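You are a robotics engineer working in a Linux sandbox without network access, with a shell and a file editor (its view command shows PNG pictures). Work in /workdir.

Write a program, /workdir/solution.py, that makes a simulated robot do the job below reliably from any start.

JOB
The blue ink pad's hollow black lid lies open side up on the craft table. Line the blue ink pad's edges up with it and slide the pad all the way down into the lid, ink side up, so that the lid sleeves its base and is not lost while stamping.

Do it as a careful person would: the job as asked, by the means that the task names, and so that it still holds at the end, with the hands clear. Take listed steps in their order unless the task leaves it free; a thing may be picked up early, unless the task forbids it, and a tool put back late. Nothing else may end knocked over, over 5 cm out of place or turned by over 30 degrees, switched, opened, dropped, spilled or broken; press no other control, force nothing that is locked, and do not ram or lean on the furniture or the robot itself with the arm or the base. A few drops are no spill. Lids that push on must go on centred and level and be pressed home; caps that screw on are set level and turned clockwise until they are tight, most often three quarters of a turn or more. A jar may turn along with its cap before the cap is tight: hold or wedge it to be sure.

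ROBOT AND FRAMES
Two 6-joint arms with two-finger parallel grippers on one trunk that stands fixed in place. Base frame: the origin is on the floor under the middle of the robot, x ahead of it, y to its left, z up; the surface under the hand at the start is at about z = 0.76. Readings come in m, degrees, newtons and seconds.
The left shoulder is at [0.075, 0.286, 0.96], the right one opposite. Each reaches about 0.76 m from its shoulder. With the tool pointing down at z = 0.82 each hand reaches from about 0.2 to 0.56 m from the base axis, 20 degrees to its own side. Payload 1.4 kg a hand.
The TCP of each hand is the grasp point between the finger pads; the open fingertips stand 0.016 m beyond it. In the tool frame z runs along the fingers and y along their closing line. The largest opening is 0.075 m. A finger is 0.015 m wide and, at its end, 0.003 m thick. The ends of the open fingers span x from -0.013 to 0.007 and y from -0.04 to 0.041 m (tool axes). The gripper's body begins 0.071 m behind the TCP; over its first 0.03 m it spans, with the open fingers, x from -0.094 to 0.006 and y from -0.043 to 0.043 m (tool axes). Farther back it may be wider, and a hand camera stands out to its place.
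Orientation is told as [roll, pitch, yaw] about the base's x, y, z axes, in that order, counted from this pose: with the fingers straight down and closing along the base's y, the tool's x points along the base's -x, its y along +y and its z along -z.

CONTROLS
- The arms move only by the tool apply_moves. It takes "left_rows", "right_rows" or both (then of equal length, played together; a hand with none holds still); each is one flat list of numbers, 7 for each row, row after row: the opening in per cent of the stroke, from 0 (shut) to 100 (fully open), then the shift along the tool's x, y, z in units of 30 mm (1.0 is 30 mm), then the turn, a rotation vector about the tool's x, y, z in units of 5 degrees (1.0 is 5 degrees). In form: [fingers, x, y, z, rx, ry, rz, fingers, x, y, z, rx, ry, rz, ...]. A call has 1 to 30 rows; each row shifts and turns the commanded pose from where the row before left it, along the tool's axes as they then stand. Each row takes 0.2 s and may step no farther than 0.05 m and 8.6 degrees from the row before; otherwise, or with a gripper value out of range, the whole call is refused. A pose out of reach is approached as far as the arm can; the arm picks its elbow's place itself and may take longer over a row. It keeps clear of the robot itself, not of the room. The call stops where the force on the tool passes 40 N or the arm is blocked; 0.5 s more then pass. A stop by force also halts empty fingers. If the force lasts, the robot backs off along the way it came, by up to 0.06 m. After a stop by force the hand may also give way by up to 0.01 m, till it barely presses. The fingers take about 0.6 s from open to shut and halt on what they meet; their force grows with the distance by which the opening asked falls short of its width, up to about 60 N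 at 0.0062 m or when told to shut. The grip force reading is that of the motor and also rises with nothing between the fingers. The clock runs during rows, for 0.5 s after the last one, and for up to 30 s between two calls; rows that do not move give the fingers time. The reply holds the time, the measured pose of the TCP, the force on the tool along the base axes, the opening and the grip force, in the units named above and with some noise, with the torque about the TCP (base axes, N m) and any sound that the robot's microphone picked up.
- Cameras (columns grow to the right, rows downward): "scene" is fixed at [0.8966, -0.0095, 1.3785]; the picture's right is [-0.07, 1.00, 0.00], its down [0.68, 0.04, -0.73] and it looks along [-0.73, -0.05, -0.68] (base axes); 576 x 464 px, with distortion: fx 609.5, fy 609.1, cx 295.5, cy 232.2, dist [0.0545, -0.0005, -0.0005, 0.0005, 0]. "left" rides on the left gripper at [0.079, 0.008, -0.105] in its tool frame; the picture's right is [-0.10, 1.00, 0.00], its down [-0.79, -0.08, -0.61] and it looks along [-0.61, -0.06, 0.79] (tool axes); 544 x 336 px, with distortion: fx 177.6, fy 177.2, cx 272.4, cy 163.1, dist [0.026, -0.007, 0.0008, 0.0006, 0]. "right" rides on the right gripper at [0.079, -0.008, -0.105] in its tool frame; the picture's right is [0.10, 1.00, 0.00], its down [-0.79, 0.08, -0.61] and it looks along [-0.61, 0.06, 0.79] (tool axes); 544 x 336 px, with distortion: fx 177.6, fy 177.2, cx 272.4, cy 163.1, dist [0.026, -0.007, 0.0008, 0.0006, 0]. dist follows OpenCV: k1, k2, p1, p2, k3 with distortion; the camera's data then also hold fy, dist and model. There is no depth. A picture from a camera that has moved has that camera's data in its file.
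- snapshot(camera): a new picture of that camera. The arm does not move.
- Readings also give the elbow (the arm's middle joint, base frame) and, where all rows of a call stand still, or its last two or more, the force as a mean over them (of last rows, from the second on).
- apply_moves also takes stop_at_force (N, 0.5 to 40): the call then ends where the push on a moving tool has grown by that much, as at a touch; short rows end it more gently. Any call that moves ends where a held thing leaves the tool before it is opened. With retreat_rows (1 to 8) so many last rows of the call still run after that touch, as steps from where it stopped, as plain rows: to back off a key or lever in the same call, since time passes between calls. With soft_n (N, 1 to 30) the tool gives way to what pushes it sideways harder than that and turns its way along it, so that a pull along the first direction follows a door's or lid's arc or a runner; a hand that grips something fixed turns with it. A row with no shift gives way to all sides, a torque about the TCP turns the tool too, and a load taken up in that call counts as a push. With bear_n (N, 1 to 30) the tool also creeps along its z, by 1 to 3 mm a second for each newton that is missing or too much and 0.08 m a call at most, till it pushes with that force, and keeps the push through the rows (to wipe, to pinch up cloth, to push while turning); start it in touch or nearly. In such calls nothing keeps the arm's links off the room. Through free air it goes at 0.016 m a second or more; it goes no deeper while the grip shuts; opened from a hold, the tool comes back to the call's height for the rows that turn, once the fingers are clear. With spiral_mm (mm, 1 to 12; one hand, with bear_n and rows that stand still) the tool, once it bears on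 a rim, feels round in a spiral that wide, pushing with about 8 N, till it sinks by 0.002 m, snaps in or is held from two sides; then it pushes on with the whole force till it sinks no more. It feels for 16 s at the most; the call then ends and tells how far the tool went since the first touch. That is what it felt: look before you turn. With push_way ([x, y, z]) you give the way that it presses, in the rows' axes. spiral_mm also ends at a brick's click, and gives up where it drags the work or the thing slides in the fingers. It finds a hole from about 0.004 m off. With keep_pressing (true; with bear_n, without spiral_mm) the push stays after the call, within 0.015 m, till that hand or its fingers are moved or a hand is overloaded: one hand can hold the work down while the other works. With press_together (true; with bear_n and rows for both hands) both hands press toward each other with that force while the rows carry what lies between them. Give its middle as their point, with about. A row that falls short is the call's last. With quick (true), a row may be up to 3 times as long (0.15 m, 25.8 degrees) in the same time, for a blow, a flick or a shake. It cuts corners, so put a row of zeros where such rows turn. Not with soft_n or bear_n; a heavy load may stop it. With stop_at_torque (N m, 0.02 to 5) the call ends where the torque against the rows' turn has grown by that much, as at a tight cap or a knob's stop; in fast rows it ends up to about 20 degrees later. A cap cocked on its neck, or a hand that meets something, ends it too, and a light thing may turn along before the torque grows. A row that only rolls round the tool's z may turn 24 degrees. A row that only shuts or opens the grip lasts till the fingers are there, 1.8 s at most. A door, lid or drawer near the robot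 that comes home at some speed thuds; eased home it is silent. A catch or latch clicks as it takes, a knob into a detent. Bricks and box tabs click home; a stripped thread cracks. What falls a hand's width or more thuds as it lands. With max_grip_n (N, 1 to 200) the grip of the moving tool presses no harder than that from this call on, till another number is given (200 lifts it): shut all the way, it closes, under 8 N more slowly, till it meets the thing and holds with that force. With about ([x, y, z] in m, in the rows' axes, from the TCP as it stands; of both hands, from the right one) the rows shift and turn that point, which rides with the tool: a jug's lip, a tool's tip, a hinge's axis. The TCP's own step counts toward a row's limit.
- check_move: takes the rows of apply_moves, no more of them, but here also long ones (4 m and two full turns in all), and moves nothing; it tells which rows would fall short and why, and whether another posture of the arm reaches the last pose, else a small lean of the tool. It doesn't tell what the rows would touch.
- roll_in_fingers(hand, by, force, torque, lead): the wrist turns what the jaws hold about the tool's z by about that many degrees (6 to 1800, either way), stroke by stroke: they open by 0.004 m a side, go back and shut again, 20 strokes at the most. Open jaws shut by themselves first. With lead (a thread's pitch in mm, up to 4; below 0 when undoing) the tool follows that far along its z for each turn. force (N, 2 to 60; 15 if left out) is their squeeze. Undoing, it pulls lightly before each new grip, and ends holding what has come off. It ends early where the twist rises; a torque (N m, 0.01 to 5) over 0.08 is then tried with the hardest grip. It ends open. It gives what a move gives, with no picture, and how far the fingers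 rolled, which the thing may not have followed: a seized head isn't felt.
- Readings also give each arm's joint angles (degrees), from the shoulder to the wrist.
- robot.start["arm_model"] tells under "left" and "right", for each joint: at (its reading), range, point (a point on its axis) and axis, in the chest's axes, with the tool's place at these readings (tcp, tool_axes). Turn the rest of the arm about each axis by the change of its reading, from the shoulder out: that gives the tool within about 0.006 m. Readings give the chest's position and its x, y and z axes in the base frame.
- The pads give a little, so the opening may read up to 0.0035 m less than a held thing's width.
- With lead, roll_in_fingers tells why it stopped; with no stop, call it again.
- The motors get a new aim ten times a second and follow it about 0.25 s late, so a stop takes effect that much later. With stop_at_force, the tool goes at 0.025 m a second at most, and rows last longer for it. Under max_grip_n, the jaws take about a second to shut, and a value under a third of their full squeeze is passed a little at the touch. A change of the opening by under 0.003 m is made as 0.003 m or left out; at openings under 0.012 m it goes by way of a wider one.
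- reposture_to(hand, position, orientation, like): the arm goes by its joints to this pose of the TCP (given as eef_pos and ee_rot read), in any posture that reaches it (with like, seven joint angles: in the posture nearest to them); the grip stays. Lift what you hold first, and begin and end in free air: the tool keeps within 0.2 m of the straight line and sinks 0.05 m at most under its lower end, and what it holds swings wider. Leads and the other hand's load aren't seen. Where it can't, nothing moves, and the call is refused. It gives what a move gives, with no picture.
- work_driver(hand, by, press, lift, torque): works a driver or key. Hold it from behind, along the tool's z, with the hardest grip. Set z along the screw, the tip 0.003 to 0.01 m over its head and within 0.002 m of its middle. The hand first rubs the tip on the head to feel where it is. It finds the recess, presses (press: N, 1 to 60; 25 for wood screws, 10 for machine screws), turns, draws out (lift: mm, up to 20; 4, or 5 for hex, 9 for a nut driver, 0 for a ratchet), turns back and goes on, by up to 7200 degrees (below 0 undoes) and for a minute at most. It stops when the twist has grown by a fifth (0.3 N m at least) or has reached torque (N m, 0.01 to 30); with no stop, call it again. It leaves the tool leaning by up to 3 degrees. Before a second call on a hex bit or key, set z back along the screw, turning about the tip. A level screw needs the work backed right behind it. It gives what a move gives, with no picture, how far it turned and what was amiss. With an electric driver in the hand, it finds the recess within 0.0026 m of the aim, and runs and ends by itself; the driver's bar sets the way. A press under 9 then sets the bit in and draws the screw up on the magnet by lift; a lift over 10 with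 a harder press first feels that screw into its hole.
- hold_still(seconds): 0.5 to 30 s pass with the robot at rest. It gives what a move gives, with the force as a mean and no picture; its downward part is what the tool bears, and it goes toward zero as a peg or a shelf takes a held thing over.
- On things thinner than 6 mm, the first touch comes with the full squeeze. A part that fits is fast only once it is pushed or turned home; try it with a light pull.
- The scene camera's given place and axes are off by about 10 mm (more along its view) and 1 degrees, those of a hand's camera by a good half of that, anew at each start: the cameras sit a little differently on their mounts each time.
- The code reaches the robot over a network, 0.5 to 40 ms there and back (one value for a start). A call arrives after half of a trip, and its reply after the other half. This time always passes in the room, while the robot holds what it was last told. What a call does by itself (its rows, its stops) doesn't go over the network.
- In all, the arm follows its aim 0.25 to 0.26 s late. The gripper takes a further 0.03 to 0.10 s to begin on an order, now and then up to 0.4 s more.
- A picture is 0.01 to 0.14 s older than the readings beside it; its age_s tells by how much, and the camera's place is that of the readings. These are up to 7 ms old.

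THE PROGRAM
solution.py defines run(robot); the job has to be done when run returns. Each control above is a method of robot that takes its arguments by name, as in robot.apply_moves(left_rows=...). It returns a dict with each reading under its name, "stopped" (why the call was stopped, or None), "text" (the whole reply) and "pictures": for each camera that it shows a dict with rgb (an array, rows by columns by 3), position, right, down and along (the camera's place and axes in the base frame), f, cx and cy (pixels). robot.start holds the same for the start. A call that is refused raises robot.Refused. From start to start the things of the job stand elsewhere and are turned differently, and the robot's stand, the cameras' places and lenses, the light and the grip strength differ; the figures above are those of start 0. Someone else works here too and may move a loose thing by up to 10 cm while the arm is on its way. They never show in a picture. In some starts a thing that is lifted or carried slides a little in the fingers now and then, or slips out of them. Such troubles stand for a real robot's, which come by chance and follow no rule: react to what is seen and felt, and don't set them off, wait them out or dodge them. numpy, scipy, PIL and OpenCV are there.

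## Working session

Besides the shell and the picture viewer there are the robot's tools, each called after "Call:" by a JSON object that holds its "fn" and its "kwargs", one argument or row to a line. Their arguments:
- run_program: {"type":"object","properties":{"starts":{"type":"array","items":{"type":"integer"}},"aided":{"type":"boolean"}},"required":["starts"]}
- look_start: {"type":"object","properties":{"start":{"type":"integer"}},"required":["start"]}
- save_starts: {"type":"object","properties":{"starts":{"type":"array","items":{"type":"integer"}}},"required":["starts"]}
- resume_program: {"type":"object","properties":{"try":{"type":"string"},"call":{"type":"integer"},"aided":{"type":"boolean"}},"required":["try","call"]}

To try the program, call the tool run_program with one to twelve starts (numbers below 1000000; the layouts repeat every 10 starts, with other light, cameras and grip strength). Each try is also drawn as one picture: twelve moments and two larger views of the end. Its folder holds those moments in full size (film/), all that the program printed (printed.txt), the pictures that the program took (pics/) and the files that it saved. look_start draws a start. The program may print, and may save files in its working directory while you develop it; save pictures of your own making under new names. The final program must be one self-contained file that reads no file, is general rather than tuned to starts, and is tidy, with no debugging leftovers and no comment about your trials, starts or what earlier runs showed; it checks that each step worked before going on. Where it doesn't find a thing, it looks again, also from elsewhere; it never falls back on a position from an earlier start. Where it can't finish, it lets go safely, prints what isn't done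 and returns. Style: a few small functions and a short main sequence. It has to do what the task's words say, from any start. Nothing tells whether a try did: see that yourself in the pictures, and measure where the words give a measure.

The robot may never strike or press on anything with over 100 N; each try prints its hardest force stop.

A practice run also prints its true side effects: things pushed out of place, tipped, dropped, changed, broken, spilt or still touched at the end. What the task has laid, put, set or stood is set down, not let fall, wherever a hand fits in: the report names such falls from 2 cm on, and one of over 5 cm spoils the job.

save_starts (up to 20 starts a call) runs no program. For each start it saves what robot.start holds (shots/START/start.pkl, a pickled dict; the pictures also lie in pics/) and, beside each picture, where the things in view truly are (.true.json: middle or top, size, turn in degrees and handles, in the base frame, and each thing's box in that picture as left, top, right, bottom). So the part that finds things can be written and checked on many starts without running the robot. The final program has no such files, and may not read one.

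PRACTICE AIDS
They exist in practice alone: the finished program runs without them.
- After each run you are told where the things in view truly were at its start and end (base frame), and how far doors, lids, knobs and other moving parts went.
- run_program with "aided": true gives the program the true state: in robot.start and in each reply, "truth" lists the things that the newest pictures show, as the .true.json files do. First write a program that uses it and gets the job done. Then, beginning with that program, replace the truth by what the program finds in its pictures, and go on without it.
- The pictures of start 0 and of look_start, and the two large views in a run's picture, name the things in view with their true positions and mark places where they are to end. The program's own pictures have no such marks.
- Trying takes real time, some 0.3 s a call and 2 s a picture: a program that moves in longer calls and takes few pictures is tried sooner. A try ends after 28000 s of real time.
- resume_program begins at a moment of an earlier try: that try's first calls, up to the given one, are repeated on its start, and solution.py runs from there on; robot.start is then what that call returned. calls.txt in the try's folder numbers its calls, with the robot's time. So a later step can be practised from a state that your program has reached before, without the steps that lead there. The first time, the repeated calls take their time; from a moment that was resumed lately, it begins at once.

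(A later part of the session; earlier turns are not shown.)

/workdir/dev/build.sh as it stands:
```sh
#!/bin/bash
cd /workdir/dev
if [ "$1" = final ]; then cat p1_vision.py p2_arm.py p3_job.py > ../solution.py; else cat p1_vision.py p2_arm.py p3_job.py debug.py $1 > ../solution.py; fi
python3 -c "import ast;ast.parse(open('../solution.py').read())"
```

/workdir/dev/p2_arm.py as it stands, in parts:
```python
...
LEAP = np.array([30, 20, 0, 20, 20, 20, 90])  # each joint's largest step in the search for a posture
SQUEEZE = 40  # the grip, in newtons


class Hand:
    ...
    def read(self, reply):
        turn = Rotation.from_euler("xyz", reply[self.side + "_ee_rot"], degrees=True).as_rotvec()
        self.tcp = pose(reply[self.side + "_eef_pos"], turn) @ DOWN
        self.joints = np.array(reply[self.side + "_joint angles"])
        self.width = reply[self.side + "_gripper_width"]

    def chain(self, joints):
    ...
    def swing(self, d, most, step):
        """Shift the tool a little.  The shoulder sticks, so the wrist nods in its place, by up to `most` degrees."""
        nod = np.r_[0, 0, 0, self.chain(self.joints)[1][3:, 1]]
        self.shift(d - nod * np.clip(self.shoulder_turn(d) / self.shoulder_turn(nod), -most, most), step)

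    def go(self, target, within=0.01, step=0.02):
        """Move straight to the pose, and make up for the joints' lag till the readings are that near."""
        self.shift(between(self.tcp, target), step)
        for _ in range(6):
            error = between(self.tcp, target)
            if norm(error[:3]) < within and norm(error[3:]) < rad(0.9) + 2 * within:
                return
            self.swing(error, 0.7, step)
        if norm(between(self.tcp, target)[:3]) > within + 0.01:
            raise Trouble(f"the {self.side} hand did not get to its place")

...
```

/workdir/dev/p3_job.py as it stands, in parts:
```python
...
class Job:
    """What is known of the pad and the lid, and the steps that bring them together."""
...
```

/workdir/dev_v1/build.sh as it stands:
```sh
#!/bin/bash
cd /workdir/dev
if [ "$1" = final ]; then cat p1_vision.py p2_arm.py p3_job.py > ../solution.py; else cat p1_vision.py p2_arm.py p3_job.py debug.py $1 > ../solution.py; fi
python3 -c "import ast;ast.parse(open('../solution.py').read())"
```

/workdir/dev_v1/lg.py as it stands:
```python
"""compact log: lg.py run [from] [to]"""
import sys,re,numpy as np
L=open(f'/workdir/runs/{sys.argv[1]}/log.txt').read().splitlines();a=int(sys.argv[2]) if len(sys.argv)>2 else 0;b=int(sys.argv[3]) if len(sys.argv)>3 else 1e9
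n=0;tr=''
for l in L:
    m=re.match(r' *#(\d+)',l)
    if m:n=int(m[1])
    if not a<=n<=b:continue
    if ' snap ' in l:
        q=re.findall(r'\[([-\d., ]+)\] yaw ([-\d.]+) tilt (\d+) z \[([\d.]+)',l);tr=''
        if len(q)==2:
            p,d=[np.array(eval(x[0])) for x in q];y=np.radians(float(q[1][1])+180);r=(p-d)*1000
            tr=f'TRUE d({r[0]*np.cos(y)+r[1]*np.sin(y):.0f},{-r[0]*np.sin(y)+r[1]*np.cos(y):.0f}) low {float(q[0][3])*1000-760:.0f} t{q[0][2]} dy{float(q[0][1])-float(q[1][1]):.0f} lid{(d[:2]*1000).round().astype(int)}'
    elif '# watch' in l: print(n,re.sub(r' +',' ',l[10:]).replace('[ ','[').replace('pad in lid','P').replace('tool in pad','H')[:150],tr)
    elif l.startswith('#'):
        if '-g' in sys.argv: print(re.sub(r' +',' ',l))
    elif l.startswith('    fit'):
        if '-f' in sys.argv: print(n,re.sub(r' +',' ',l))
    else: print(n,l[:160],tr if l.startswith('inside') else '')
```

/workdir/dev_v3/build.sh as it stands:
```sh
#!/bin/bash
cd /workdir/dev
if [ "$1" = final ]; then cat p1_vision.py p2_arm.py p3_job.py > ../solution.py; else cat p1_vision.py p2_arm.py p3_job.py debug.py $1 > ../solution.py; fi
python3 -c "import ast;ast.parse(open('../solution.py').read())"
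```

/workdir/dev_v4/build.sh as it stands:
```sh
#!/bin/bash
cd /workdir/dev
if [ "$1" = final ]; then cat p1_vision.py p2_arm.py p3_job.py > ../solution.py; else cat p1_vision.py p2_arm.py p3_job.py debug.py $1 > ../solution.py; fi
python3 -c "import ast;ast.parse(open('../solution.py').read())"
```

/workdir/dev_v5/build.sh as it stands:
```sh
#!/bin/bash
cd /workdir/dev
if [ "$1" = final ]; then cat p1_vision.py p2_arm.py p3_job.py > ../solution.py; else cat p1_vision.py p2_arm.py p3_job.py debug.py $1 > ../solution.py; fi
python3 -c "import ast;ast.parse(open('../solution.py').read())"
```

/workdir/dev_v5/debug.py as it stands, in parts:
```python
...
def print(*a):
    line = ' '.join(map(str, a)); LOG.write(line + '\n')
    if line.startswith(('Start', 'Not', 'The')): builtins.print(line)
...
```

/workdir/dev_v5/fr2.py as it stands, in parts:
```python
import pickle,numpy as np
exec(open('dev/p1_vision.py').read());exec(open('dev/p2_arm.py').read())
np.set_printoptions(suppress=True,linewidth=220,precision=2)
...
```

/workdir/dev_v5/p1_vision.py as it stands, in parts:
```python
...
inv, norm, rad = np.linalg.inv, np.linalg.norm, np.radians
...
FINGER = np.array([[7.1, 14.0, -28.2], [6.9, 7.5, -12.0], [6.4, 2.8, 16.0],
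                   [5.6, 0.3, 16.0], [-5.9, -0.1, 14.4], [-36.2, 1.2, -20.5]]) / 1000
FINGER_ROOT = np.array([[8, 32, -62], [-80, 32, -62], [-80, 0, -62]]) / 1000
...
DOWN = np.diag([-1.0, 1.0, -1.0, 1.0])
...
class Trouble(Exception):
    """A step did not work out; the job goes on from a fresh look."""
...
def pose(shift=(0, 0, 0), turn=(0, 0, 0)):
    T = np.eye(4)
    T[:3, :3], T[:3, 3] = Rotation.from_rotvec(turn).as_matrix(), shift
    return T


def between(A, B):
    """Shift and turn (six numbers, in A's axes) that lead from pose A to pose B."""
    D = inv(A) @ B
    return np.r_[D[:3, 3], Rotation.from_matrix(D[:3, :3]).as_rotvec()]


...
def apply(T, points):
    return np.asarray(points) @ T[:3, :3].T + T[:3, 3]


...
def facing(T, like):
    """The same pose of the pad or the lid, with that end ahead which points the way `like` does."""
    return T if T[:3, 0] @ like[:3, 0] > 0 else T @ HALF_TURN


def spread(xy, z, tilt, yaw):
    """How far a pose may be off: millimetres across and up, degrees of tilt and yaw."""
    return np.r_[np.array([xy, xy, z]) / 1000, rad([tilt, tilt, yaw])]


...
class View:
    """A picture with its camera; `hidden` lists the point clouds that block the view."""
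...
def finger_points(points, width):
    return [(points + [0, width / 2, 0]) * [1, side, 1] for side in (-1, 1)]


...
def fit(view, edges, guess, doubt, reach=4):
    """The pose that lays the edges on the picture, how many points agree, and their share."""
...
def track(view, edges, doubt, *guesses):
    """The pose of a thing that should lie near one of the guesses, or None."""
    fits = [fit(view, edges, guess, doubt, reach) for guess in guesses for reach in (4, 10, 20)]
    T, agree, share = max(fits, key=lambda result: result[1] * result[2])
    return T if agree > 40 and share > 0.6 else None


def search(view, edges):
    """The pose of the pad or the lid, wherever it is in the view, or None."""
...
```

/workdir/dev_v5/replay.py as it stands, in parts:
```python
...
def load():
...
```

```bash
cd /workdir && cat runs/025_start205/pics/020_left.json | head -c 900; echo; cat > /tmp/t205.py <<'E'
import sys,json,numpy as np
from PIL import Image
src=open('/workdir/dev/p1_vision.py').read();exec(src)
np.set_printoptions(suppress=True,precision=1,linewidth=200)
def pic(n):
    j=json.load(open(f'/workdir/runs/025_start205/pics/{n}_left.json'));j['rgb']=np.array(Image.open(f'/workdir/runs/025_start205/pics/{n}_left.png').convert('RGB'));return j
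M=pose([0.079,0.008,-0.105],Rotation.from_matrix(np.array([[-0.10,1,0],[-0.79,-0.08,-0.61],[-0.61,-0.06,0.79]]).T).as_rotvec())
v=View(pic('006'));t=v.pose@inv(M)
f,a,s=fit(v,finger_edges,t,spread(5,5,1,1),14);print(a,s,between(t,f)*1000)
M=inv(f)@v.pose
pad=search(v,pad_edges)
for n in ['006','008','011','015','017','020','029','038','044','047','049','052','056','062','067','069']:
    v=View(pic(n));t=v.pose@inv(M)
    v.hidden=[apply(t,p) for p in finger_points(np.vstack([FINGER,FINGER_ROOT]),0.075)]
    pad=track(v,pad_edges,spread(5,5,1,2),pad);pad=facing(pad,t@DOWN)
    d=between(pad@grasp if 0 else pad@pose([0,0,0.021])@DOWN,t)
    print(n,'tcp',t[:3,3]*1000,'pad',pad[:3,3]*1000,'tool-target',d[:3]*1000,np.degrees(d[3:]))
E
python3 /tmp/t205.py; python3 dev/lg.py 026_start205 8 40 -g | cut -c1-200
```

```text
{"position": [0.3072, -0.0651, 0.8988], "right": [-0.6556, 0.7537, -0.0457], "down": [0.5828, 0.5437, 0.604], "along": [0.4801, 0.3693, -0.7957], "f": 177.6, "cx": 272.4, "cy": 163.1, "fy": 177.2, "dist": [0.026, -0.007, 0.0008, 0.0006, 0], "model": "radial", "age_s": 0.111}
172 1.0 [-6.5  0.2 -7.   3.1 -0.8  1.2]
006 tcp [381.4 -11.1 848.5] pad [377.1 -14.9 768.5] tool-target [ -5.2  -4.8 -58.9] [-1.5  1.2  0.8]
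008 tcp [381.  -12.5 845.3] pad [377.4 -15.2 768.7] tool-target [ -3.7  -4.9 -55.4] [-2.1  1.1  0.3]
011 tcp [374.6 -11.9 851.5] pad [377.5 -15.4 770.2] tool-target [  0.3  -0.1 -60.4] [-0.3 -0.1  0. ]
015 tcp [375.5 -14.2 826.6] pad [376.1 -14.6 769.7] tool-target [  0.8  -2.9 -35.8] [ 0.8 -0.3  0. ]
017 tcp [374.  -12.6 810.1] pad [375.9 -13.4 769.5] tool-target [  1.2  -0.4 -19.6] [ 0.4 -0.2  0. ]
020 tcp [373.9 -12.2 800.2] pad [376.7 -12.7 769.9] tool-target [ 1.9  0.6 -9.3] [-0.7  0.   0. ]
029 tcp [376.2 -13.3 796.8] pad [375.3 -11.2 768.7] tool-target [ 1.3 -3.7 -6.9] [1.3 0.1 0. ]
038 tcp [375.  -12.5 793.7] pad [374.1 -10.5 765.9] tool-target [ 1.2 -3.6 -6.7] [1.6 0.4 0.1]
044 tcp [369.3  -6.1 846.5] pad [367.1  -5.4 769.9] tool-target [ -0.2  -6.4 -55.4] [-1.5  0.3 -0. ]
047 tcp [365.8  -2.6 853.4] pad [366.7  -5.2 770.2] tool-target [ -0.1  -2.3 -62.2] [-0.4 -0.4 -0.1]
049 tcp [363.4  -1.1 850.2] pad [366.5  -5.4 770.2] tool-target [  0.2   0.2 -59.2] [-0.2 -0.3 -0. ]
052 tcp [362.6  -0.4 824.9] pad [365.5  -2.7 769.7] tool-target [  1.2   0.6 -34.4] [ 1.1 -0.1 -0. ]
056 tcp [365.   -1.7 809.8] pad [366.1  -1.8 769.7] tool-target [  1.2  -1.4 -19.1] [0.1 0.1 0.1]
062 tcp [364.3  -0.1 800.7] pad [366.6  -1.1 770. ] tool-target [ 1.2  0.5 -9.8] [-0.1  0.1 -0.1]
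067 tcp [367.   -0.8 794.3] pad [366.2  -1.2 769.8] tool-target [-0.4 -1.7 -3.4] [ 0.5 -0.2  0.1]
069 tcp [366.   -0.5 791.6] pad [366.   -1.2 769.5] tool-target [-0.3 -0.9 -1.1] [-0.  -0.1 -0.1]
#9 t 13.6 go left [ 0.3704 -0.0155 0.8433] x2 err [ 0.2 1.4 -0.4] [-1. -0. -0.1] F [0.9, 0.5, -2.2] w 0.075 elbow 81.3
#12 t 16.1 go left [ 0.3718 -0.0168 0.8202] x2 err [ 0.3 -0.6 0.2] [ 0.8 -0. 0. ] F [-0.2, -0.4, 1.3] w 0.075 elbow 85.1
#14 t 17.3 go left [ 0.3717 -0.0165 0.8045] x1 err [0.5 2.5 0.9] [-0. -0.1 0.1] F [-0.6, 0.1, 1.3] w 0.075 elbow 86.1
#17 t 19.0 go left [ 0.3718 -0.016 0.7955] x2 err [-0.2 -1.6 -1.1] [-0.2 -0.2 -0. ] F [-4.4, 3.0, 0.8] w 0.075 elbow 84.4
#22 t 22.2 go left [ 0.3721 -0.0153 0.7884] x4 err [ 0. -0.2 -1. ] [-0.2 0. 0.2] F [-3.1, 2.2, 1.6] w 0.075 elbow 85.7
#29 t 26.6 go left [ 0.3718 -0.0155 0.7847] x6 err [ 0.2 -1. 0.7] [0.2 0. 0.2] F [2.2, -2.5, -1.0] w 0.075 elbow 85.8
30 grip 0 0.0673 35.7 
#33 t 30.6 go left [ 0.3716 -0.0158 0.8056] x2 err [-1. -0.1 -1.5] [-0.8 0.1 -0.1] F [1.1, -1.0, -3.3] w 0.0673 elbow 82.9
#35 t 35.2 go left [0.411 0.1011 0.8134] x2 err [ 0.3 0.1 -0.6] [ 0.1 -0. 0. ] F [1.9, -2.2, -1.6] w 0.0673 elbow 107.9
36 True gaps [-0.3 -84.9] depth -14.0 lean 0 P [-1.9 85.9 30.7] [-6.3 -2.7 -0.6] H [-0.2 -0.2 -19.5] [-0.3 -0.1 0.1] TRUE d(-2,85) low 24 t7 dy0 lid[495  85]
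#38 t 37.8 go left [0.4534 0.0953 0.8145] x2 err [-1.5 -0.1 -0.1] [ 0.4 -0.2 -0.1] F [-4.3, 1.1, 0.1] w 0.0673 elbow 96.1
39 True gaps [6.7 -40.5] depth -12.8 lean 0 P [5.5 42.3 30.6] [-7. -3.5 0.3] H [-0.2 -0.2 -19.8] [-0.2 -0.1 0.1] TRUE d(5,43) low 23 t8 dy1 lid[495  85]
#40 t 39.3 go left [0.479 0.0879 0.8128] x1 err [ 1.4 -0.2 -0.5] [ 0.5 -0.1 0.1] F [-5.6, 2.0, -0.7] w 0.0673 elbow 86.7
```

```bash
cd /workdir && cat > solution.py <<'E'
def run(robot):
    print({k: robot.start[k] for k in ("time", "left_eef_pos", "left_ee_rot", "left_force", "left_wrist_torque")})
E
```

```text
(no output)
```

Call:
{"fn": "resume_program", "kwargs": {
  "try": "025_start205",
  "call": 21
}}

```text
start 205: the program ran to its end; ended at 21 s after 0 calls; force stops 0; side effects: blue pad is still touched; picture: runs/027_start205/film.png
truly, at the start (base frame, m): ink pad middle [0.375, -0.007, 0.767], turned -135.0 degrees; ink pad lid middle [0.495, 0.085, 0.765], turned -105.0 degrees; bottom-edge tape strip middle [0.325, -0.424, 0.764], turned -121.0 degrees; white wax crayon middle [0.382, -0.446, 0.768], turned 48.0 degrees; right-edge tape strip middle [0.357, -0.508, 0.764], turned 149.0 degrees; crimson paint pan middle [0.205, -0.535, 0.766], turned -146.0 degrees; large craft mat middle [0.375, -0.464, 0.761], turned -133.0 degrees; watercolour card middle [0.384, -0.46, 0.764], turned -121.0 degrees; small craft mat middle [0.385, -0.462, 0.762], turned -121.0 degrees; teal paint pan middle [0.224, -0.564, 0.766], turned -146.0 degrees; dark violet paint pan middle [0.188, -0.546, 0.766], turned -146.0 degrees; ochre paint pan middle [0.207, -0.575, 0.766], turned -146.0 degrees; mixing flap middle [0.139, -0.522, 0.771], turned to 180.0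 degrees (shut 0.0, open 180.0); left-edge tape strip middle [0.414, -0.414, 0.764], turned 149.0 degrees; orange pan of yellow paint middle [0.172, -0.557, 0.766], turned -146.0 degrees; blue paint pan middle [0.192, -0.585, 0.766], turned -146.0 degrees
truly, at the end (base frame, m): ink pad middle [0.375, -0.007, 0.767], turned -135.0 degrees; ink pad lid middle [0.495, 0.085, 0.765], turned -105.0 degrees; bottom-edge tape strip middle [0.325, -0.424, 0.764], turned -121.0 degrees; white wax crayon middle [0.382, -0.446, 0.768], turned 48.0 degrees; practice card middle [0.566, -0.155, 0.76], turned -131.0 degrees; large craft mat middle [0.375, -0.464, 0.761], turned -133.0 degrees; watercolour card middle [0.384, -0.46, 0.764], turned -121.0 degrees; small craft mat middle [0.385, -0.462, 0.762], turned -121.0 degrees; right-edge tape strip middle [0.357, -0.508, 0.764], turned 149.0 degrees; left-edge tape strip middle [0.414, -0.414, 0.764], turned 149.0 degrees; crimson paint pan middle [0.205, -0.535, 0.766], turned -146.0 degrees; dark violet paint pan middle [0.188, -0.546, 0.766], turned -146.0 degrees; teal paint pan middle [0.224, -0.564, 0.766], turned -146.0 degrees; mixing flap middle [0.139, -0.522, 0.771], turned to 180.0 degrees (shut 0.0, open 180.0); flat greeting card middle [0.651, -0.042, 0.76], turned -138.0 degrees; fine paint brush middle [0.457, -0.282, 0.763], turned -41.0 degrees
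truly, parts that move: mixing flap turns from 0 (shut) to 180 (open) degrees: 180 at the start, 180 to 180 on the way, 180 at the end
{'time': 21.1, 'left_eef_pos': [0.3739, -0.0185, 0.7914], 'left_ee_rot': [-4.3, 0.9, 46.7], 'left_force': [4.0, -2.4, 5.2], 'left_wrist_torque': [0.22, 0.1, 0.0]}
```

Call:
{"fn": "resume_program", "kwargs": {
  "try": "025_start205",
  "call": 25
}}

```text
start 205: the program ran to its end; ended at 24 s after 0 calls; force stops 0; side effects: blue pad is still touched; picture: runs/028_start205/film.png
truly, at the start (base frame, m): ink pad middle [0.375, -0.007, 0.767], turned -135.0 degrees; ink pad lid middle [0.495, 0.085, 0.765], turned -105.0 degrees; bottom-edge tape strip middle [0.325, -0.424, 0.764], turned -121.0 degrees; white wax crayon middle [0.382, -0.446, 0.768], turned 48.0 degrees; right-edge tape strip middle [0.357, -0.508, 0.764], turned 149.0 degrees; crimson paint pan middle [0.205, -0.535, 0.766], turned -146.0 degrees; large craft mat middle [0.375, -0.464, 0.761], turned -133.0 degrees; watercolour card middle [0.384, -0.46, 0.764], turned -121.0 degrees; small craft mat middle [0.385, -0.462, 0.762], turned -121.0 degrees; teal paint pan middle [0.224, -0.564, 0.766], turned -146.0 degrees; dark violet paint pan middle [0.188, -0.546, 0.766], turned -146.0 degrees; ochre paint pan middle [0.207, -0.575, 0.766], turned -146.0 degrees; mixing flap middle [0.139, -0.522, 0.771], turned to 180.0 degrees (shut 0.0, open 180.0); left-edge tape strip middle [0.414, -0.414, 0.764], turned 149.0 degrees; orange pan of yellow paint middle [0.172, -0.557, 0.766], turned -146.0 degrees; blue paint pan middle [0.192, -0.585, 0.766], turned -146.0 degrees
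truly, at the end (base frame, m): ink pad middle [0.374, -0.007, 0.767], turned -135.0 degrees; ink pad lid middle [0.495, 0.085, 0.765], turned -105.0 degrees; bottom-edge tape strip middle [0.325, -0.424, 0.764], turned -121.0 degrees; white wax crayon middle [0.382, -0.446, 0.768], turned 48.0 degrees; practice card middle [0.566, -0.155, 0.76], turned -131.0 degrees; large craft mat middle [0.375, -0.464, 0.761], turned -133.0 degrees; watercolour card middle [0.384, -0.46, 0.764], turned -121.0 degrees; small craft mat middle [0.385, -0.462, 0.762], turned -121.0 degrees; right-edge tape strip middle [0.357, -0.508, 0.764], turned 149.0 degrees; left-edge tape strip middle [0.414, -0.414, 0.764], turned 149.0 degrees; crimson paint pan middle [0.205, -0.535, 0.766], turned -146.0 degrees; dark violet paint pan middle [0.188, -0.546, 0.766], turned -146.0 degrees; teal paint pan middle [0.224, -0.564, 0.766], turned -146.0 degrees; mixing flap middle [0.139, -0.522, 0.771], turned to 180.0 degrees (shut 0.0, open 180.0); flat greeting card middle [0.651, -0.042, 0.76], turned -138.0 degrees; ochre paint pan middle [0.207, -0.575, 0.766], turned -146.0 degrees
truly, parts that move: mixing flap turns from 0 (shut) to 180 (open) degrees: 180 at the start, 180 to 180 on the way, 180 at the end
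{'time': 23.9, 'left_eef_pos': [0.3726, -0.0183, 0.7908], 'left_ee_rot': [-4.5, 1.0, 46.6], 'left_force': [1.9, -0.5, 7.2], 'left_wrist_torque': [0.19, 0.13, 0.03]}
```

Call:
{"fn": "resume_program", "kwargs": {
  "try": "025_start205",
  "call": 33
}}

```text
start 205: the program ran to its end; ended at 30 s after 0 calls; force stops 0; side effects: blue pad is still touched; picture: runs/029_start205/film.png
truly, at the start (base frame, m): ink pad middle [0.375, -0.007, 0.767], turned -135.0 degrees; ink pad lid middle [0.495, 0.085, 0.765], turned -105.0 degrees; bottom-edge tape strip middle [0.325, -0.424, 0.764], turned -121.0 degrees; white wax crayon middle [0.382, -0.446, 0.768], turned 48.0 degrees; right-edge tape strip middle [0.357, -0.508, 0.764], turned 149.0 degrees; crimson paint pan middle [0.205, -0.535, 0.766], turned -146.0 degrees; large craft mat middle [0.375, -0.464, 0.761], turned -133.0 degrees; watercolour card middle [0.384, -0.46, 0.764], turned -121.0 degrees; small craft mat middle [0.385, -0.462, 0.762], turned -121.0 degrees; teal paint pan middle [0.224, -0.564, 0.766], turned -146.0 degrees; dark violet paint pan middle [0.188, -0.546, 0.766], turned -146.0 degrees; ochre paint pan middle [0.207, -0.575, 0.766], turned -146.0 degrees; mixing flap middle [0.139, -0.522, 0.771], turned to 180.0 degrees (shut 0.0, open 180.0); left-edge tape strip middle [0.414, -0.414, 0.764], turned 149.0 degrees; orange pan of yellow paint middle [0.172, -0.557, 0.766], turned -146.0 degrees; blue paint pan middle [0.192, -0.585, 0.766], turned -146.0 degrees
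truly, at the end (base frame, m): ink pad middle [0.374, -0.006, 0.767], turned -135.0 degrees; ink pad lid middle [0.495, 0.085, 0.765], turned -105.0 degrees; bottom-edge tape strip middle [0.325, -0.424, 0.764], turned -121.0 degrees; white wax crayon middle [0.382, -0.446, 0.768], turned 48.0 degrees; practice card middle [0.566, -0.155, 0.76], turned -131.0 degrees; large craft mat middle [0.375, -0.464, 0.761], turned -133.0 degrees; watercolour card middle [0.384, -0.46, 0.764], turned -121.0 degrees; small craft mat middle [0.385, -0.462, 0.762], turned -121.0 degrees; right-edge tape strip middle [0.357, -0.508, 0.764], turned 149.0 degrees; left-edge tape strip middle [0.414, -0.414, 0.764], turned 149.0 degrees; crimson paint pan middle [0.205, -0.535, 0.766], turned -146.0 degrees; dark violet paint pan middle [0.188, -0.546, 0.766], turned -146.0 degrees; teal paint pan middle [0.224, -0.564, 0.766], turned -146.0 degrees; mixing flap middle [0.139, -0.522, 0.771], turned to 180.0 degrees (shut 0.0, open 180.0); flat greeting card middle [0.651, -0.042, 0.76], turned -138.0 degrees; ochre paint pan middle [0.207, -0.575, 0.766], turned -146.0 degrees
truly, parts that move: mixing flap turns from 0 (shut) to 180 (open) degrees: 180 at the start, 180 to 180 on the way, 180 at the end
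{'time': 29.6, 'left_eef_pos': [0.3715, -0.0174, 0.7878], 'left_ee_rot': [-4.4, 1.2, 46.6], 'left_force': [2.5, -0.9, 20.5], 'left_wrist_torque': [0.72, 0.48, -0.07]}
```

```bash
cd /workdir && dev/build.sh final && md5sum solution.py
```

```text
8a526da90b812b8d111eaa869dc24ded  solution.py
```

```bash
cd /workdir && python3 - <<'E'
import re,glob,numpy as np
rows=[]
for f in sorted(glob.glob('runs/0*/log.txt')):
    for l in open(f):
        m=re.search(r'go (\w+) \[([^\]]*)\] x(\d+) err \[([^\]]*)\].* F \[([^\]]*)\] w ([\d.]+)',l)
        if m:
            F=[float(x) for x in m[5].split(',')];p=[float(x) for x in m[2].split()]
            r=np.hypot(p[0]-0.075,p[1]-(0.286 if m[1]=='left' else -0.286))
            rows.append((f.split('/')[1],l[:5],round(r,2),p[2],int(m[3]),m[4],F,float(m[6])))
R=np.array([(r[2],r[6][2]) for r in rows])
for a in np.arange(0.2,0.65,0.05):
    s=R[(R[:,0]>=a)&(R[:,0]<a+.05),1]
    if len(s):print(round(a,2),len(s),np.percentile(s,[0,50,90,99,100]).round(1))
for r in rows:
    if 3.6<r[6][2]<=6: print(r)
E
```

```text
0.2 511 [-4.5 -1.3  1.7  2.8  3.1]
0.25 66 [-2.8 -1.4 -0.2  0.7  0.9]
0.3 74 [-5.2  0.6  2.   2.8  3.3]
0.35 348 [-4.5  0.6  2.2  3.1  6.6]
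0.4 594 [-4.7 -0.1  1.9  3.  16.3]
0.45 821 [-4.5 -0.2  1.4  3.3  8.8]
0.5 971 [-4.8 -0.3  1.4  3.7  7.8]
0.55 802 [-4.5 -0.4  1.7  3.3 11.9]
0.6 98 [-4.2  0.4  1.9  2.9  4.2]
('007_start20', '#155 ', np.float64(0.5), 0.7899, 2, '-0.2 -0.6 -0.2', [4.5, 2.4, 4.0], 0.0671)
('007_start20', '#162 ', np.float64(0.5), 0.7883, 5, ' 0.1  1.3 -0.3', [1.8, 0.5, 5.2], 0.0671)
('011_start23', '#216 ', np.float64(0.46), 0.7857, 5, '-2.8 -1.1 -0.1', [-0.2, -1.1, 3.9], 0.0)
('011_start23', '#219 ', np.float64(0.47), 0.7845, 2, '-1.1 -0.8 -2.5', [-2.2, -0.5, 4.8], 0.0)
('011_start23', '#221 ', np.float64(0.47), 0.7845, 1, '-1.7 -0.  -1.8', [-5.6, 1.6, 5.5], 0.0)
('011_start26', '#95 t', np.float64(0.41), 0.7866, 1, '-2.5 -1.3 -0.5', [-5.1, 1.6, 4.6], 0.0)
('011_start26', '#97 t', np.float64(0.42), 0.7866, 1, '-2.4  0.  -0.6', [-4.0, 1.5, 4.1], 0.0)
('016_start28', '#49 t', np.float64(0.48), 0.793, 7, '-3.3 -2.4 -1.2', [-0.1, -0.2, 5.3], 0.0749)
('017_start1', '#238 ', np.float64(0.6), 0.8321, 2, '6.2 2.  5. ', [7.6, 2.0, 4.2], 0.075)
('017_start1', '#293 ', np.float64(0.59), 0.8225, 1, '-7.6 -3.9 -3.4', [8.9, 1.7, 3.8], 0.0748)
('017_start1', '#333 ', np.float64(0.57), 0.7944, 7, '-13.9 -10.   -2.9', [10.4, 3.4, 4.1], 0.0)
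('017_start49', '#150 ', np.float64(0.53), 0.7947, 7, '-2.5  0.3 -1.8', [6.0, -0.4, 5.0], 0.0003)
('017_start49', '#152 ', np.float64(0.53), 0.7947, 1, '-0.9  0.2 -1.8', [-8.6, 2.2, 3.9], 0.0003)
('017_start49', '#154 ', np.float64(0.53), 0.7948, 1, ' 0.   0.1 -1.7', [-9.7, 2.6, 4.9], 0.0003)
('017_start49', '#156 ', np.float64(0.53), 0.7948, 1, ' 0.8  0.3 -2. ', [-9.0, 2.0, 4.3], 0.0003)
('020_start48', '#70 t', np.float64(0.5), 0.7975, 5, '-1.1 -0.  -0.8', [-7.8, -3.6, 4.1], 0.0009)
```

```bash
cd /workdir && python3 - <<'E'
p='dev/p2_arm.py';s=open(p).read()
s=s.replace("SQUEEZE = 40  # the grip, in newtons\n","SQUEEZE = 40  # the grip, in newtons\nTOUCH = 6  # an upward force that is more than the joints' friction, in newtons\n")
old="""        self.width = reply[self.side + "_gripper_width"]
"""
new="""        self.width, self.force = reply[self.side + "_gripper_width"], reply[self.side + "_force"]
"""
assert old in s; s=s.replace(old,new)
old="""                return
            self.swing(error, 0.7, step)
"""
new="""                return
            if self.force[2] > TOUCH and target[2, 3] < self.tcp[2, 3]:
                raise Trouble(f"the {self.side} hand has come down on something")
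            self.swing(error, 0.7, step)
"""
assert old in s; s=s.replace(old,new)
open(p,'w').write(s)
E
cat > dev/edge.py <<'E'

# forced: first descent lands one fingertip on the pad's edge
_cd = Job.come_down
ST = dict(n=0)
def cd(self, tool):
    ST['n'] += 1
    _cd(self, pose([0, 0.0055 * (1 if self.robot.start['left_eef_pos'][2] * 1e4 % 2 < 1 else -1), 0]) @ tool if ST['n'] == 1 else tool)
Job.come_down = cd
E
dev/build.sh edge.py
```

```text
(no output)
```

Call:
{"fn": "run_program", "kwargs": {
  "starts": [205,208,209],
  "aided": true
}}

```text
start 205: the program ran to its end; ended at 76 s after 82 calls; force stops 0; side effects: none; picture: runs/030_start205/film.png
truly, at the start (base frame, m): ink pad middle [0.375, -0.007, 0.767], turned -135.0 degrees; ink pad lid middle [0.495, 0.085, 0.765], turned -105.0 degrees; bottom-edge tape strip middle [0.325, -0.424, 0.764], turned -121.0 degrees; white wax crayon middle [0.382, -0.446, 0.768], turned 48.0 degrees; right-edge tape strip middle [0.357, -0.508, 0.764], turned 149.0 degrees; crimson paint pan middle [0.205, -0.535, 0.766], turned -146.0 degrees; large craft mat middle [0.375, -0.464, 0.761], turned -133.0 degrees; watercolour card middle [0.384, -0.46, 0.764], turned -121.0 degrees; small craft mat middle [0.385, -0.462, 0.762], turned -121.0 degrees; teal paint pan middle [0.224, -0.564, 0.766], turned -146.0 degrees; dark violet paint pan middle [0.188, -0.546, 0.766], turned -146.0 degrees; ochre paint pan middle [0.207, -0.575, 0.766], turned -146.0 degrees; mixing flap middle [0.139, -0.522, 0.771], turned to 180.0 degrees (shut 0.0, open 180.0); left-edge tape strip middle [0.414, -0.414, 0.764], turned 149.0 degrees; orange pan of yellow paint middle [0.172, -0.557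, 0.766], turned -146.0 degrees; blue paint pan middle [0.192, -0.585, 0.766], turned -146.0 degrees
truly, at the end (base frame, m): ink pad middle [0.494, 0.086, 0.768], turned -105.0 degrees; ink pad lid middle [0.494, 0.085, 0.765], turned -105.0 degrees; bottom-edge tape strip middle [0.325, -0.424, 0.764], turned -121.0 degrees; white wax crayon middle [0.382, -0.446, 0.768], turned 48.0 degrees; large craft mat middle [0.375, -0.464, 0.761], turned -133.0 degrees; watercolour card middle [0.384, -0.46, 0.764], turned -121.0 degrees; small craft mat middle [0.385, -0.462, 0.762], turned -121.0 degrees; right-edge tape strip middle [0.357, -0.508, 0.764], turned 149.0 degrees; left-edge tape strip middle [0.414, -0.414, 0.764], turned 149.0 degrees; crimson paint pan middle [0.205, -0.535, 0.766], turned -146.0 degrees; dark violet paint pan middle [0.188, -0.546, 0.766], turned -146.0 degrees; teal paint pan middle [0.224, -0.564, 0.766], turned -146.0 degrees; mixing flap middle [0.139, -0.522, 0.771], turned to 180.0 degrees (shut 0.0, open 180.0); ochre paint pan middle [0.207, -0.575, 0.766], turned -146.0 degrees; orange pan of yellow paint middle [0.172, -0.557, 0.766], turned -146.0 degrees; top-edge tape strip middle [0.443, -0.496, 0.764], turned -121.0 degrees
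truly, parts that move: mixing flap turns from 0 (shut) to 180 (open) degrees: 180 at the start, 180 to 180 on the way, 180 at the end
Starting over: the left hand has come down on something.
The pad is seated in its lid.

start 208: the program ran to its end; ended at 67 s after 73 calls; force stops 0; side effects: none; picture: runs/030_start208/film.png
truly, at the start (base frame, m): ink pad middle [0.445, -0.148, 0.767], turned -135.0 degrees; ink pad lid middle [0.566, -0.057, 0.765], turned -105.0 degrees; fine paint brush middle [0.527, -0.423, 0.763], turned -41.0 degrees; thin paint brush middle [0.535, -0.443, 0.764], turned -38.0 degrees; medium paint brush middle [0.555, -0.436, 0.765], turned -45.0 degrees; thick paint brush middle [0.529, -0.463, 0.766], turned -30.0 degrees; narrow brush towel middle [0.558, -0.448, 0.76], its own corners [[0.503, -0.34, 0.76], [0.448, -0.397, 0.76], [0.613, -0.556, 0.762], [0.668, -0.498, 0.761]], 100% lying open; bottom-edge tape strip middle [0.396, -0.565, 0.764], turned -121.0 degrees; practice card middle [0.636, -0.297, 0.76], turned -131.0 degrees; left-edge tape strip middle [0.484, -0.556, 0.764], turned 149.0 degrees; white wax crayon middle [0.453, -0.588, 0.768], turned 48.0 degrees
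truly, at the end (base frame, m): ink pad middle [0.565, -0.056, 0.768], turned -105.0 degrees; ink pad lid middle [0.565, -0.056, 0.765], turned -105.0 degrees; bottom-edge tape strip middle [0.396, -0.565, 0.764], turned -121.0 degrees; fine paint brush middle [0.527, -0.423, 0.763], turned -41.0 degrees; white wax crayon middle [0.453, -0.588, 0.768], turned 48.0 degrees; left-edge tape strip middle [0.484, -0.556, 0.764], turned 149.0 degrees; thin paint brush middle [0.535, -0.443, 0.764], turned -38.0 degrees; thick paint brush middle [0.529, -0.463, 0.766], turned -30.0 degrees; large craft mat middle [0.446, -0.605, 0.761], turned -133.0 degrees; watercolour card middle [0.455, -0.602, 0.764], turned -121.0 degrees; mixing flap middle [0.21, -0.664, 0.771], turned to 180.0 degrees (shut 0.0, open 180.0); small craft mat middle [0.456, -0.603, 0.762], turned -121.0 degrees; crimson paint pan middle [0.276, -0.676, 0.766], turned -146.0 degrees; medium paint brush middle [0.555, -0.436, 0.765], turned -45.0 degrees; narrow brush towel middle [0.558, -0.448, 0.76], its own corners [[0.503, -0.34, 0.76], [0.448, -0.397, 0.76], [0.613, -0.556, 0.762], [0.668, -0.498, 0.761]], 100% lying open; dark violet paint pan middle [0.258, -0.688, 0.766], turned -146.0 degrees
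truly, parts that move: mixing flap turns from 0 (shut) to 180 (open) degrees: 180 at the start, 180 to 180 on the way, 180 at the end
Starting over: the right hand has come down on something.
The pad is seated in its lid.

start 209: the program ran to its end; ended at 261 s after 234 calls; force stops 0; side effects: none; picture: runs/030_start209/film.png
truly, at the start (base frame, m): ink pad middle [0.516, 0.064, 0.767], turned -135.0 degrees; ink pad lid middle [0.636, 0.156, 0.765], turned -105.0 degrees; fine paint brush middle [0.598, -0.211, 0.763], turned -41.0 degrees; bottom-edge tape strip middle [0.466, -0.353, 0.764], turned -121.0 degrees; thin paint brush middle [0.606, -0.231, 0.764], turned -38.0 degrees
truly, at the end (base frame, m): ink pad middle [0.636, 0.156, 0.768], turned -105.0 degrees; ink pad lid middle [0.635, 0.156, 0.765], turned -105.0 degrees; mixing flap middle [0.28, -0.452, 0.771], turned to 180.0 degrees (shut 0.0, open 180.0); dark violet paint pan middle [0.329, -0.476, 0.766], turned -146.0 degrees; crimson paint pan middle [0.346, -0.464, 0.766], turned -146.0 degrees; orange pan of yellow paint middle [0.313, -0.486, 0.766], turned -146.0 degrees; pink paint pan middle [0.295, -0.499, 0.766], turned -146.0 degrees; dark indigo paint pan middle [0.281, -0.508, 0.766], turned -146.0 degrees; brown paint pan middle [0.267, -0.517, 0.766], turned -146.0 degrees; watercolour tin middle [0.317, -0.505, 0.766], turned -146.0 degrees; ochre paint pan middle [0.348, -0.505, 0.766], turned -146.0 degrees; teal paint pan middle [0.365, -0.494, 0.766], turned -146.0 degrees; blue paint pan middle [0.334, -0.515, 0.766], turned -146.0 degrees; olive pan of lemon paint middle [0.319, -0.525, 0.766], turned -146.0 degrees; red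 paint pan middle [0.305, -0.534, 0.766], turned -146.0 degrees; dark green paint pan middle [0.288, -0.545, 0.766], turned -146.0 degrees
truly, parts that move: mixing flap turns from 0 (shut) to 180 (open) degrees: 180 at the start, 180 to 180 on the way, 180 at the end; watercolour tin lid turns from 0 (shut) to 180 (open) degrees: 180 at the start, 180 to 180 on the way, 180 at the end
Starting over: the left arm was stopped: stopped in row 4 (left hand): the held thing left the tool; the commanded pose is now the measured one.
Starting over: the pad is not where it was.
Starting over: the left arm was stopped: stopped in row 3 (left hand): the held thing left the tool; the commanded pose is now the measured one.
Starting over: the fingers did not close on the upper half of the pad's base.
Starting over: the pad slipped out of the fingers.
The pad is seated in its lid.
```

```bash
cd /workdir && python3 dev/lg.py 030_start209 | cut -c1-210; grep -B1 "come down on" runs/030_start20[58]/log.txt | cut -c1-220
```

```text
3 choose True left [524.9  64.8 773. ] [  -0.4    0.2 -135.2] [648.3 156.6 775.4] [   0.1   -0.8 -105.1] [  0.   0. -21.] [0. 0. 0.] 
12 choose True left [518.5  51.9 764.3] [   0.1   -4.1 -136.5] [644.1 140.6 762.5] [  -0.9   -3.6 -106.5] [  0.   0. -21.] [0. 0. 0.] 
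29 grip 0 0.0672 34.9 
31 Starting over: the left arm was stopped: stopped in row 4 (left hand): the held thing left the tool; the commanded pose is now the measured one. 
32 grip 100 0.0751 0.2 
38 choose True left [507.9  61.  763. ] [  -0.3   -3.8 -136.4] [648.3 156.6 775.4] [   0.1   -0.8 -105.1] [  0.   0. -21.] [0. 0. 0.] 
41 choose True left [501.6  47.  763.1] [  -0.3   -4.  -136.8] [642.8 141.  760.6] [  -1.2   -3.4 -105.5] [  0.   0. -21.] [0. 0. 0.] 
43 Starting over: the pad is not where it was. 
43 grip 100 0.0751 0.0 
48 choose True left [469.5 -16.6 765. ] [   0.1   -2.9 -137.3] [648.3 156.6 775.5] [   0.1   -0.8 -105.1] [  0.   0. -21.] [0. 0. 0.] 
51 choose True left [468.8 -19.7 762.8] [  -1.    -3.1 -137.2] [647.7 153.  755.8] [  -1.6   -2.5 -105.1] [  0.   0. -21.] [0. 0. 0.] 
70 grip 0 0.0672 35.5 
73 Starting over: the left arm was stopped: stopped in row 3 (left hand): the held thing left the tool; the commanded pose is now the measured one. 
73 grip 100 0.0748 0.0 
80 choose True left [466.9 -16.8 763.8] [  -0.8   -2.7 -137.5] [648.3 156.6 775.5] [   0.1   -0.8 -105.1] [  0.   0. -21.] [0. 0. 0.] 
83 choose True left [465.6 -17.3 763.3] [  -0.5   -3.8 -137.4] [647.  155.5 756.8] [  -1.4   -3.1 -105.1] [  0.   0. -21.] [0. 0. 0.] 
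99 grip 0 0.0672 35.7 
99 Starting over: the fingers did not close on the upper half of the pad's base. 
99 grip 100 0.0751 0.2 
107 choose True left [465.1 -13.6 762.2] [  -0.9   -2.8 -137.4] [648.3 156.6 775.5] [   0.1   -0.8 -105.1] [  0.   0. -21.] [0. 0. 0.] 
110 choose True left [463.9 -15.2 762.6] [  -1.1   -3.  -137.6] [647.8 153.4 755.6] [  -1.7   -2.3 -105.3] [  0.   0. -21.] [0. 0. 0.] 
124 grip 0 0.0672 35.1 
129 Starting over: the pad slipped out of the fingers. 
129 grip 100 0.0751 0.0 
132 choose False left [567.6 169.6 766.3] [-2.1 -0.4 78.1] [647.8 153.5 762.7] [-2.6  1.2 74.6] [ -0.6   3.9 -21.8] [ 12.4 -10.1  89.3] 
135 inside False [-1.6 75.1  0.2] [-0.4 -0.2  4.7] t 171.1 TRUE d(-2,74) low 0 t0 dy5 lid[636 156]
135 choose False left [567.  171.9 762. ] [-2.4 -1.2 78.2] [639.4 152.2 764.5] [-2.1 -0.9 73.5] [ -0.1   4.  -21.8] [ 11.6 -11.4  89.4] 
137 inside False [-1.9 75.1  1. ] [ 0.2 -0.1  5. ] t 172.4 TRUE d(-2,74) low 0 t0 dy5 lid[636 156]
137 push [ 0.21  0.98 -0.01] 40 
137 grip 0 0.0 0.0 
173 pushed 
173 grip 100 0.0751 0.2 
175 choose True left [576.9 209.2 763. ] [   1.7   -2.2 -104. ] [638.  149.8 765.1] [   1.5   -2.5 -106.9] [ 24.   0. -21.] [0. 0. 0.] 
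178 inside False [-35.9 -75.7   0.3] [ 0.4 -0.5  2.6] t 211.0 TRUE d(36,75) low 0 t0 dy2 lid[636 156]
178 choose True left [577.  205.2 762.1] [   0.2   -2.7 -104.1] [639.2 149.1 764.3] [   0.4   -2.  -106.7] [ 33.2   0.  -21.6] [ 0. 10.  0.] 
180 inside False [-36.  -75.7   0.9] [-0.1  0.5  2.6] t 212.4 TRUE d(36,75) low 0 t0 dy2 lid[636 156]
198 grip 0 0.0672 35.1 
204 True gaps [1.6 -82.9] depth -13.3 lean 0 P [-0.1 -85.7 36.5] [15.8 -3.9 0.1] H [32.7 -0.3 -22.4] [-0.1 9.9 -0.2] TRUE d(0,87) low 24 t16 dy0 lid[636 156]
207 True gaps [5.7 -39. ] depth -17.4 lean 0 P [4.3 -41.4 38.8] [17.7 -0.6 0.4] H [33.5 -0.2 -22.1] [-0.1 6.7 -0.2] TRUE d(-4,43) low 28 t17 dy0 lid[636 156]
209 True gaps [9.2 -16.4] depth -8.9 lean 0 P [7.7 -19.2 31.4] [16.6 -2.6 0.1] H [33.2 -0.1 -22.3] [-0.1 6.6 -0.2] TRUE d(-7,20) low 19 t16 dy0 lid[636 156]
211 True gaps [5.7 3.8] depth -7.6 lean 0 P [4.2 0.7 30.9] [16.5 -3.6 -0. ] H [33.2 -0.1 -21.9] [0. 6.6 -0.2] TRUE d(-4,-0) low 18 t16 dy-1 lid[636 156]
218 True gaps [2.6 3.8] depth -3.2 lean 0 P [1. 1. 26.6] [16.4 -3.6 0.2] H [33.4 -0.2 -22.3] [0. 6.6 -0.1] TRUE d(-1,-0) low 13 t16 dy0 lid[636 156]
218 room 6.8 
220 True gaps [2.4 3.7] depth 1.6 lean 0 P [0.9 1.4 21.7] [16.6 -3.5 0.2] H [33.1 -0.2 -22.2] [0. 6.6 -0.1] TRUE d(-1,-0) low 8 t16 dy0 lid[636 156]
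222 True gaps [2.4 2. ] depth 4.3 lean 0 P [0.8 0.8 18.9] [16.3 -3.5 0.6] H [33.5 0.1 -22. ] [-0. 6.5 -0.1] TRUE d(-1,1) low 6 t16 dy0 lid[636 156]
224 True gaps [2.2 0.2] depth 5.2 lean 0 P [0.8 -0.9 18. ] [15.7 -3.8 0.3] H [33.2 0.1 -22.4] [0.1 6.8 -0.2] TRUE d(-1,3) low 5 t16 dy0 lid[636 156]
226 True gaps [0.5 0.2] depth 5.2 lean 0 P [-0.9 -0.9 17.9] [15.7 -3.7 0.4] H [33.2 -0.1 -22.4] [0.1 6.7 -0.1] TRUE d(1,2) low 5 t16 dy0 lid[636 156]
226 grip 100 0.0751 0.0 
229 choose False left [640.6 153.3 766.3] [-1.8 -0.9 73.4] [638.8 153.9 764.5] [-1.9 -0.3 73.7] [ -0.2   6.6 -21.6] [ 19.7 -19.   88.4] 
232 inside True [ 0.3 -1.4  1.5] [-0.7  0.1 -0. ] t 256.0 TRUE d(0,-1) low 1 t0 dy0 lid[635 156]
234 The pad is seated in its lid. 
runs/030_start205/log.txt-#29 t 26.5 go left [ 0.3765 -0.0192  0.7842] x1 err [ 1.6 -0.8 -5.7] [ 0.4  0.7 -0. ] F [2.9, -1.2, 8.2] w 0.075 elbow 84.3
runs/030_start205/log.txt:Starting over: the left hand has come down on something.
--
runs/030_start208/log.txt-#20 t 21.1 go right [ 0.4334 -0.143   0.7877] x3 err [-6.2 -1.9 -1. ] [ 0.7 -1.5 -0.5] F [-3.9, -1.4, 6.7] w 0.0749 elbow 109.8
runs/030_start208/log.txt:Starting over: the right hand has come down on something.
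```

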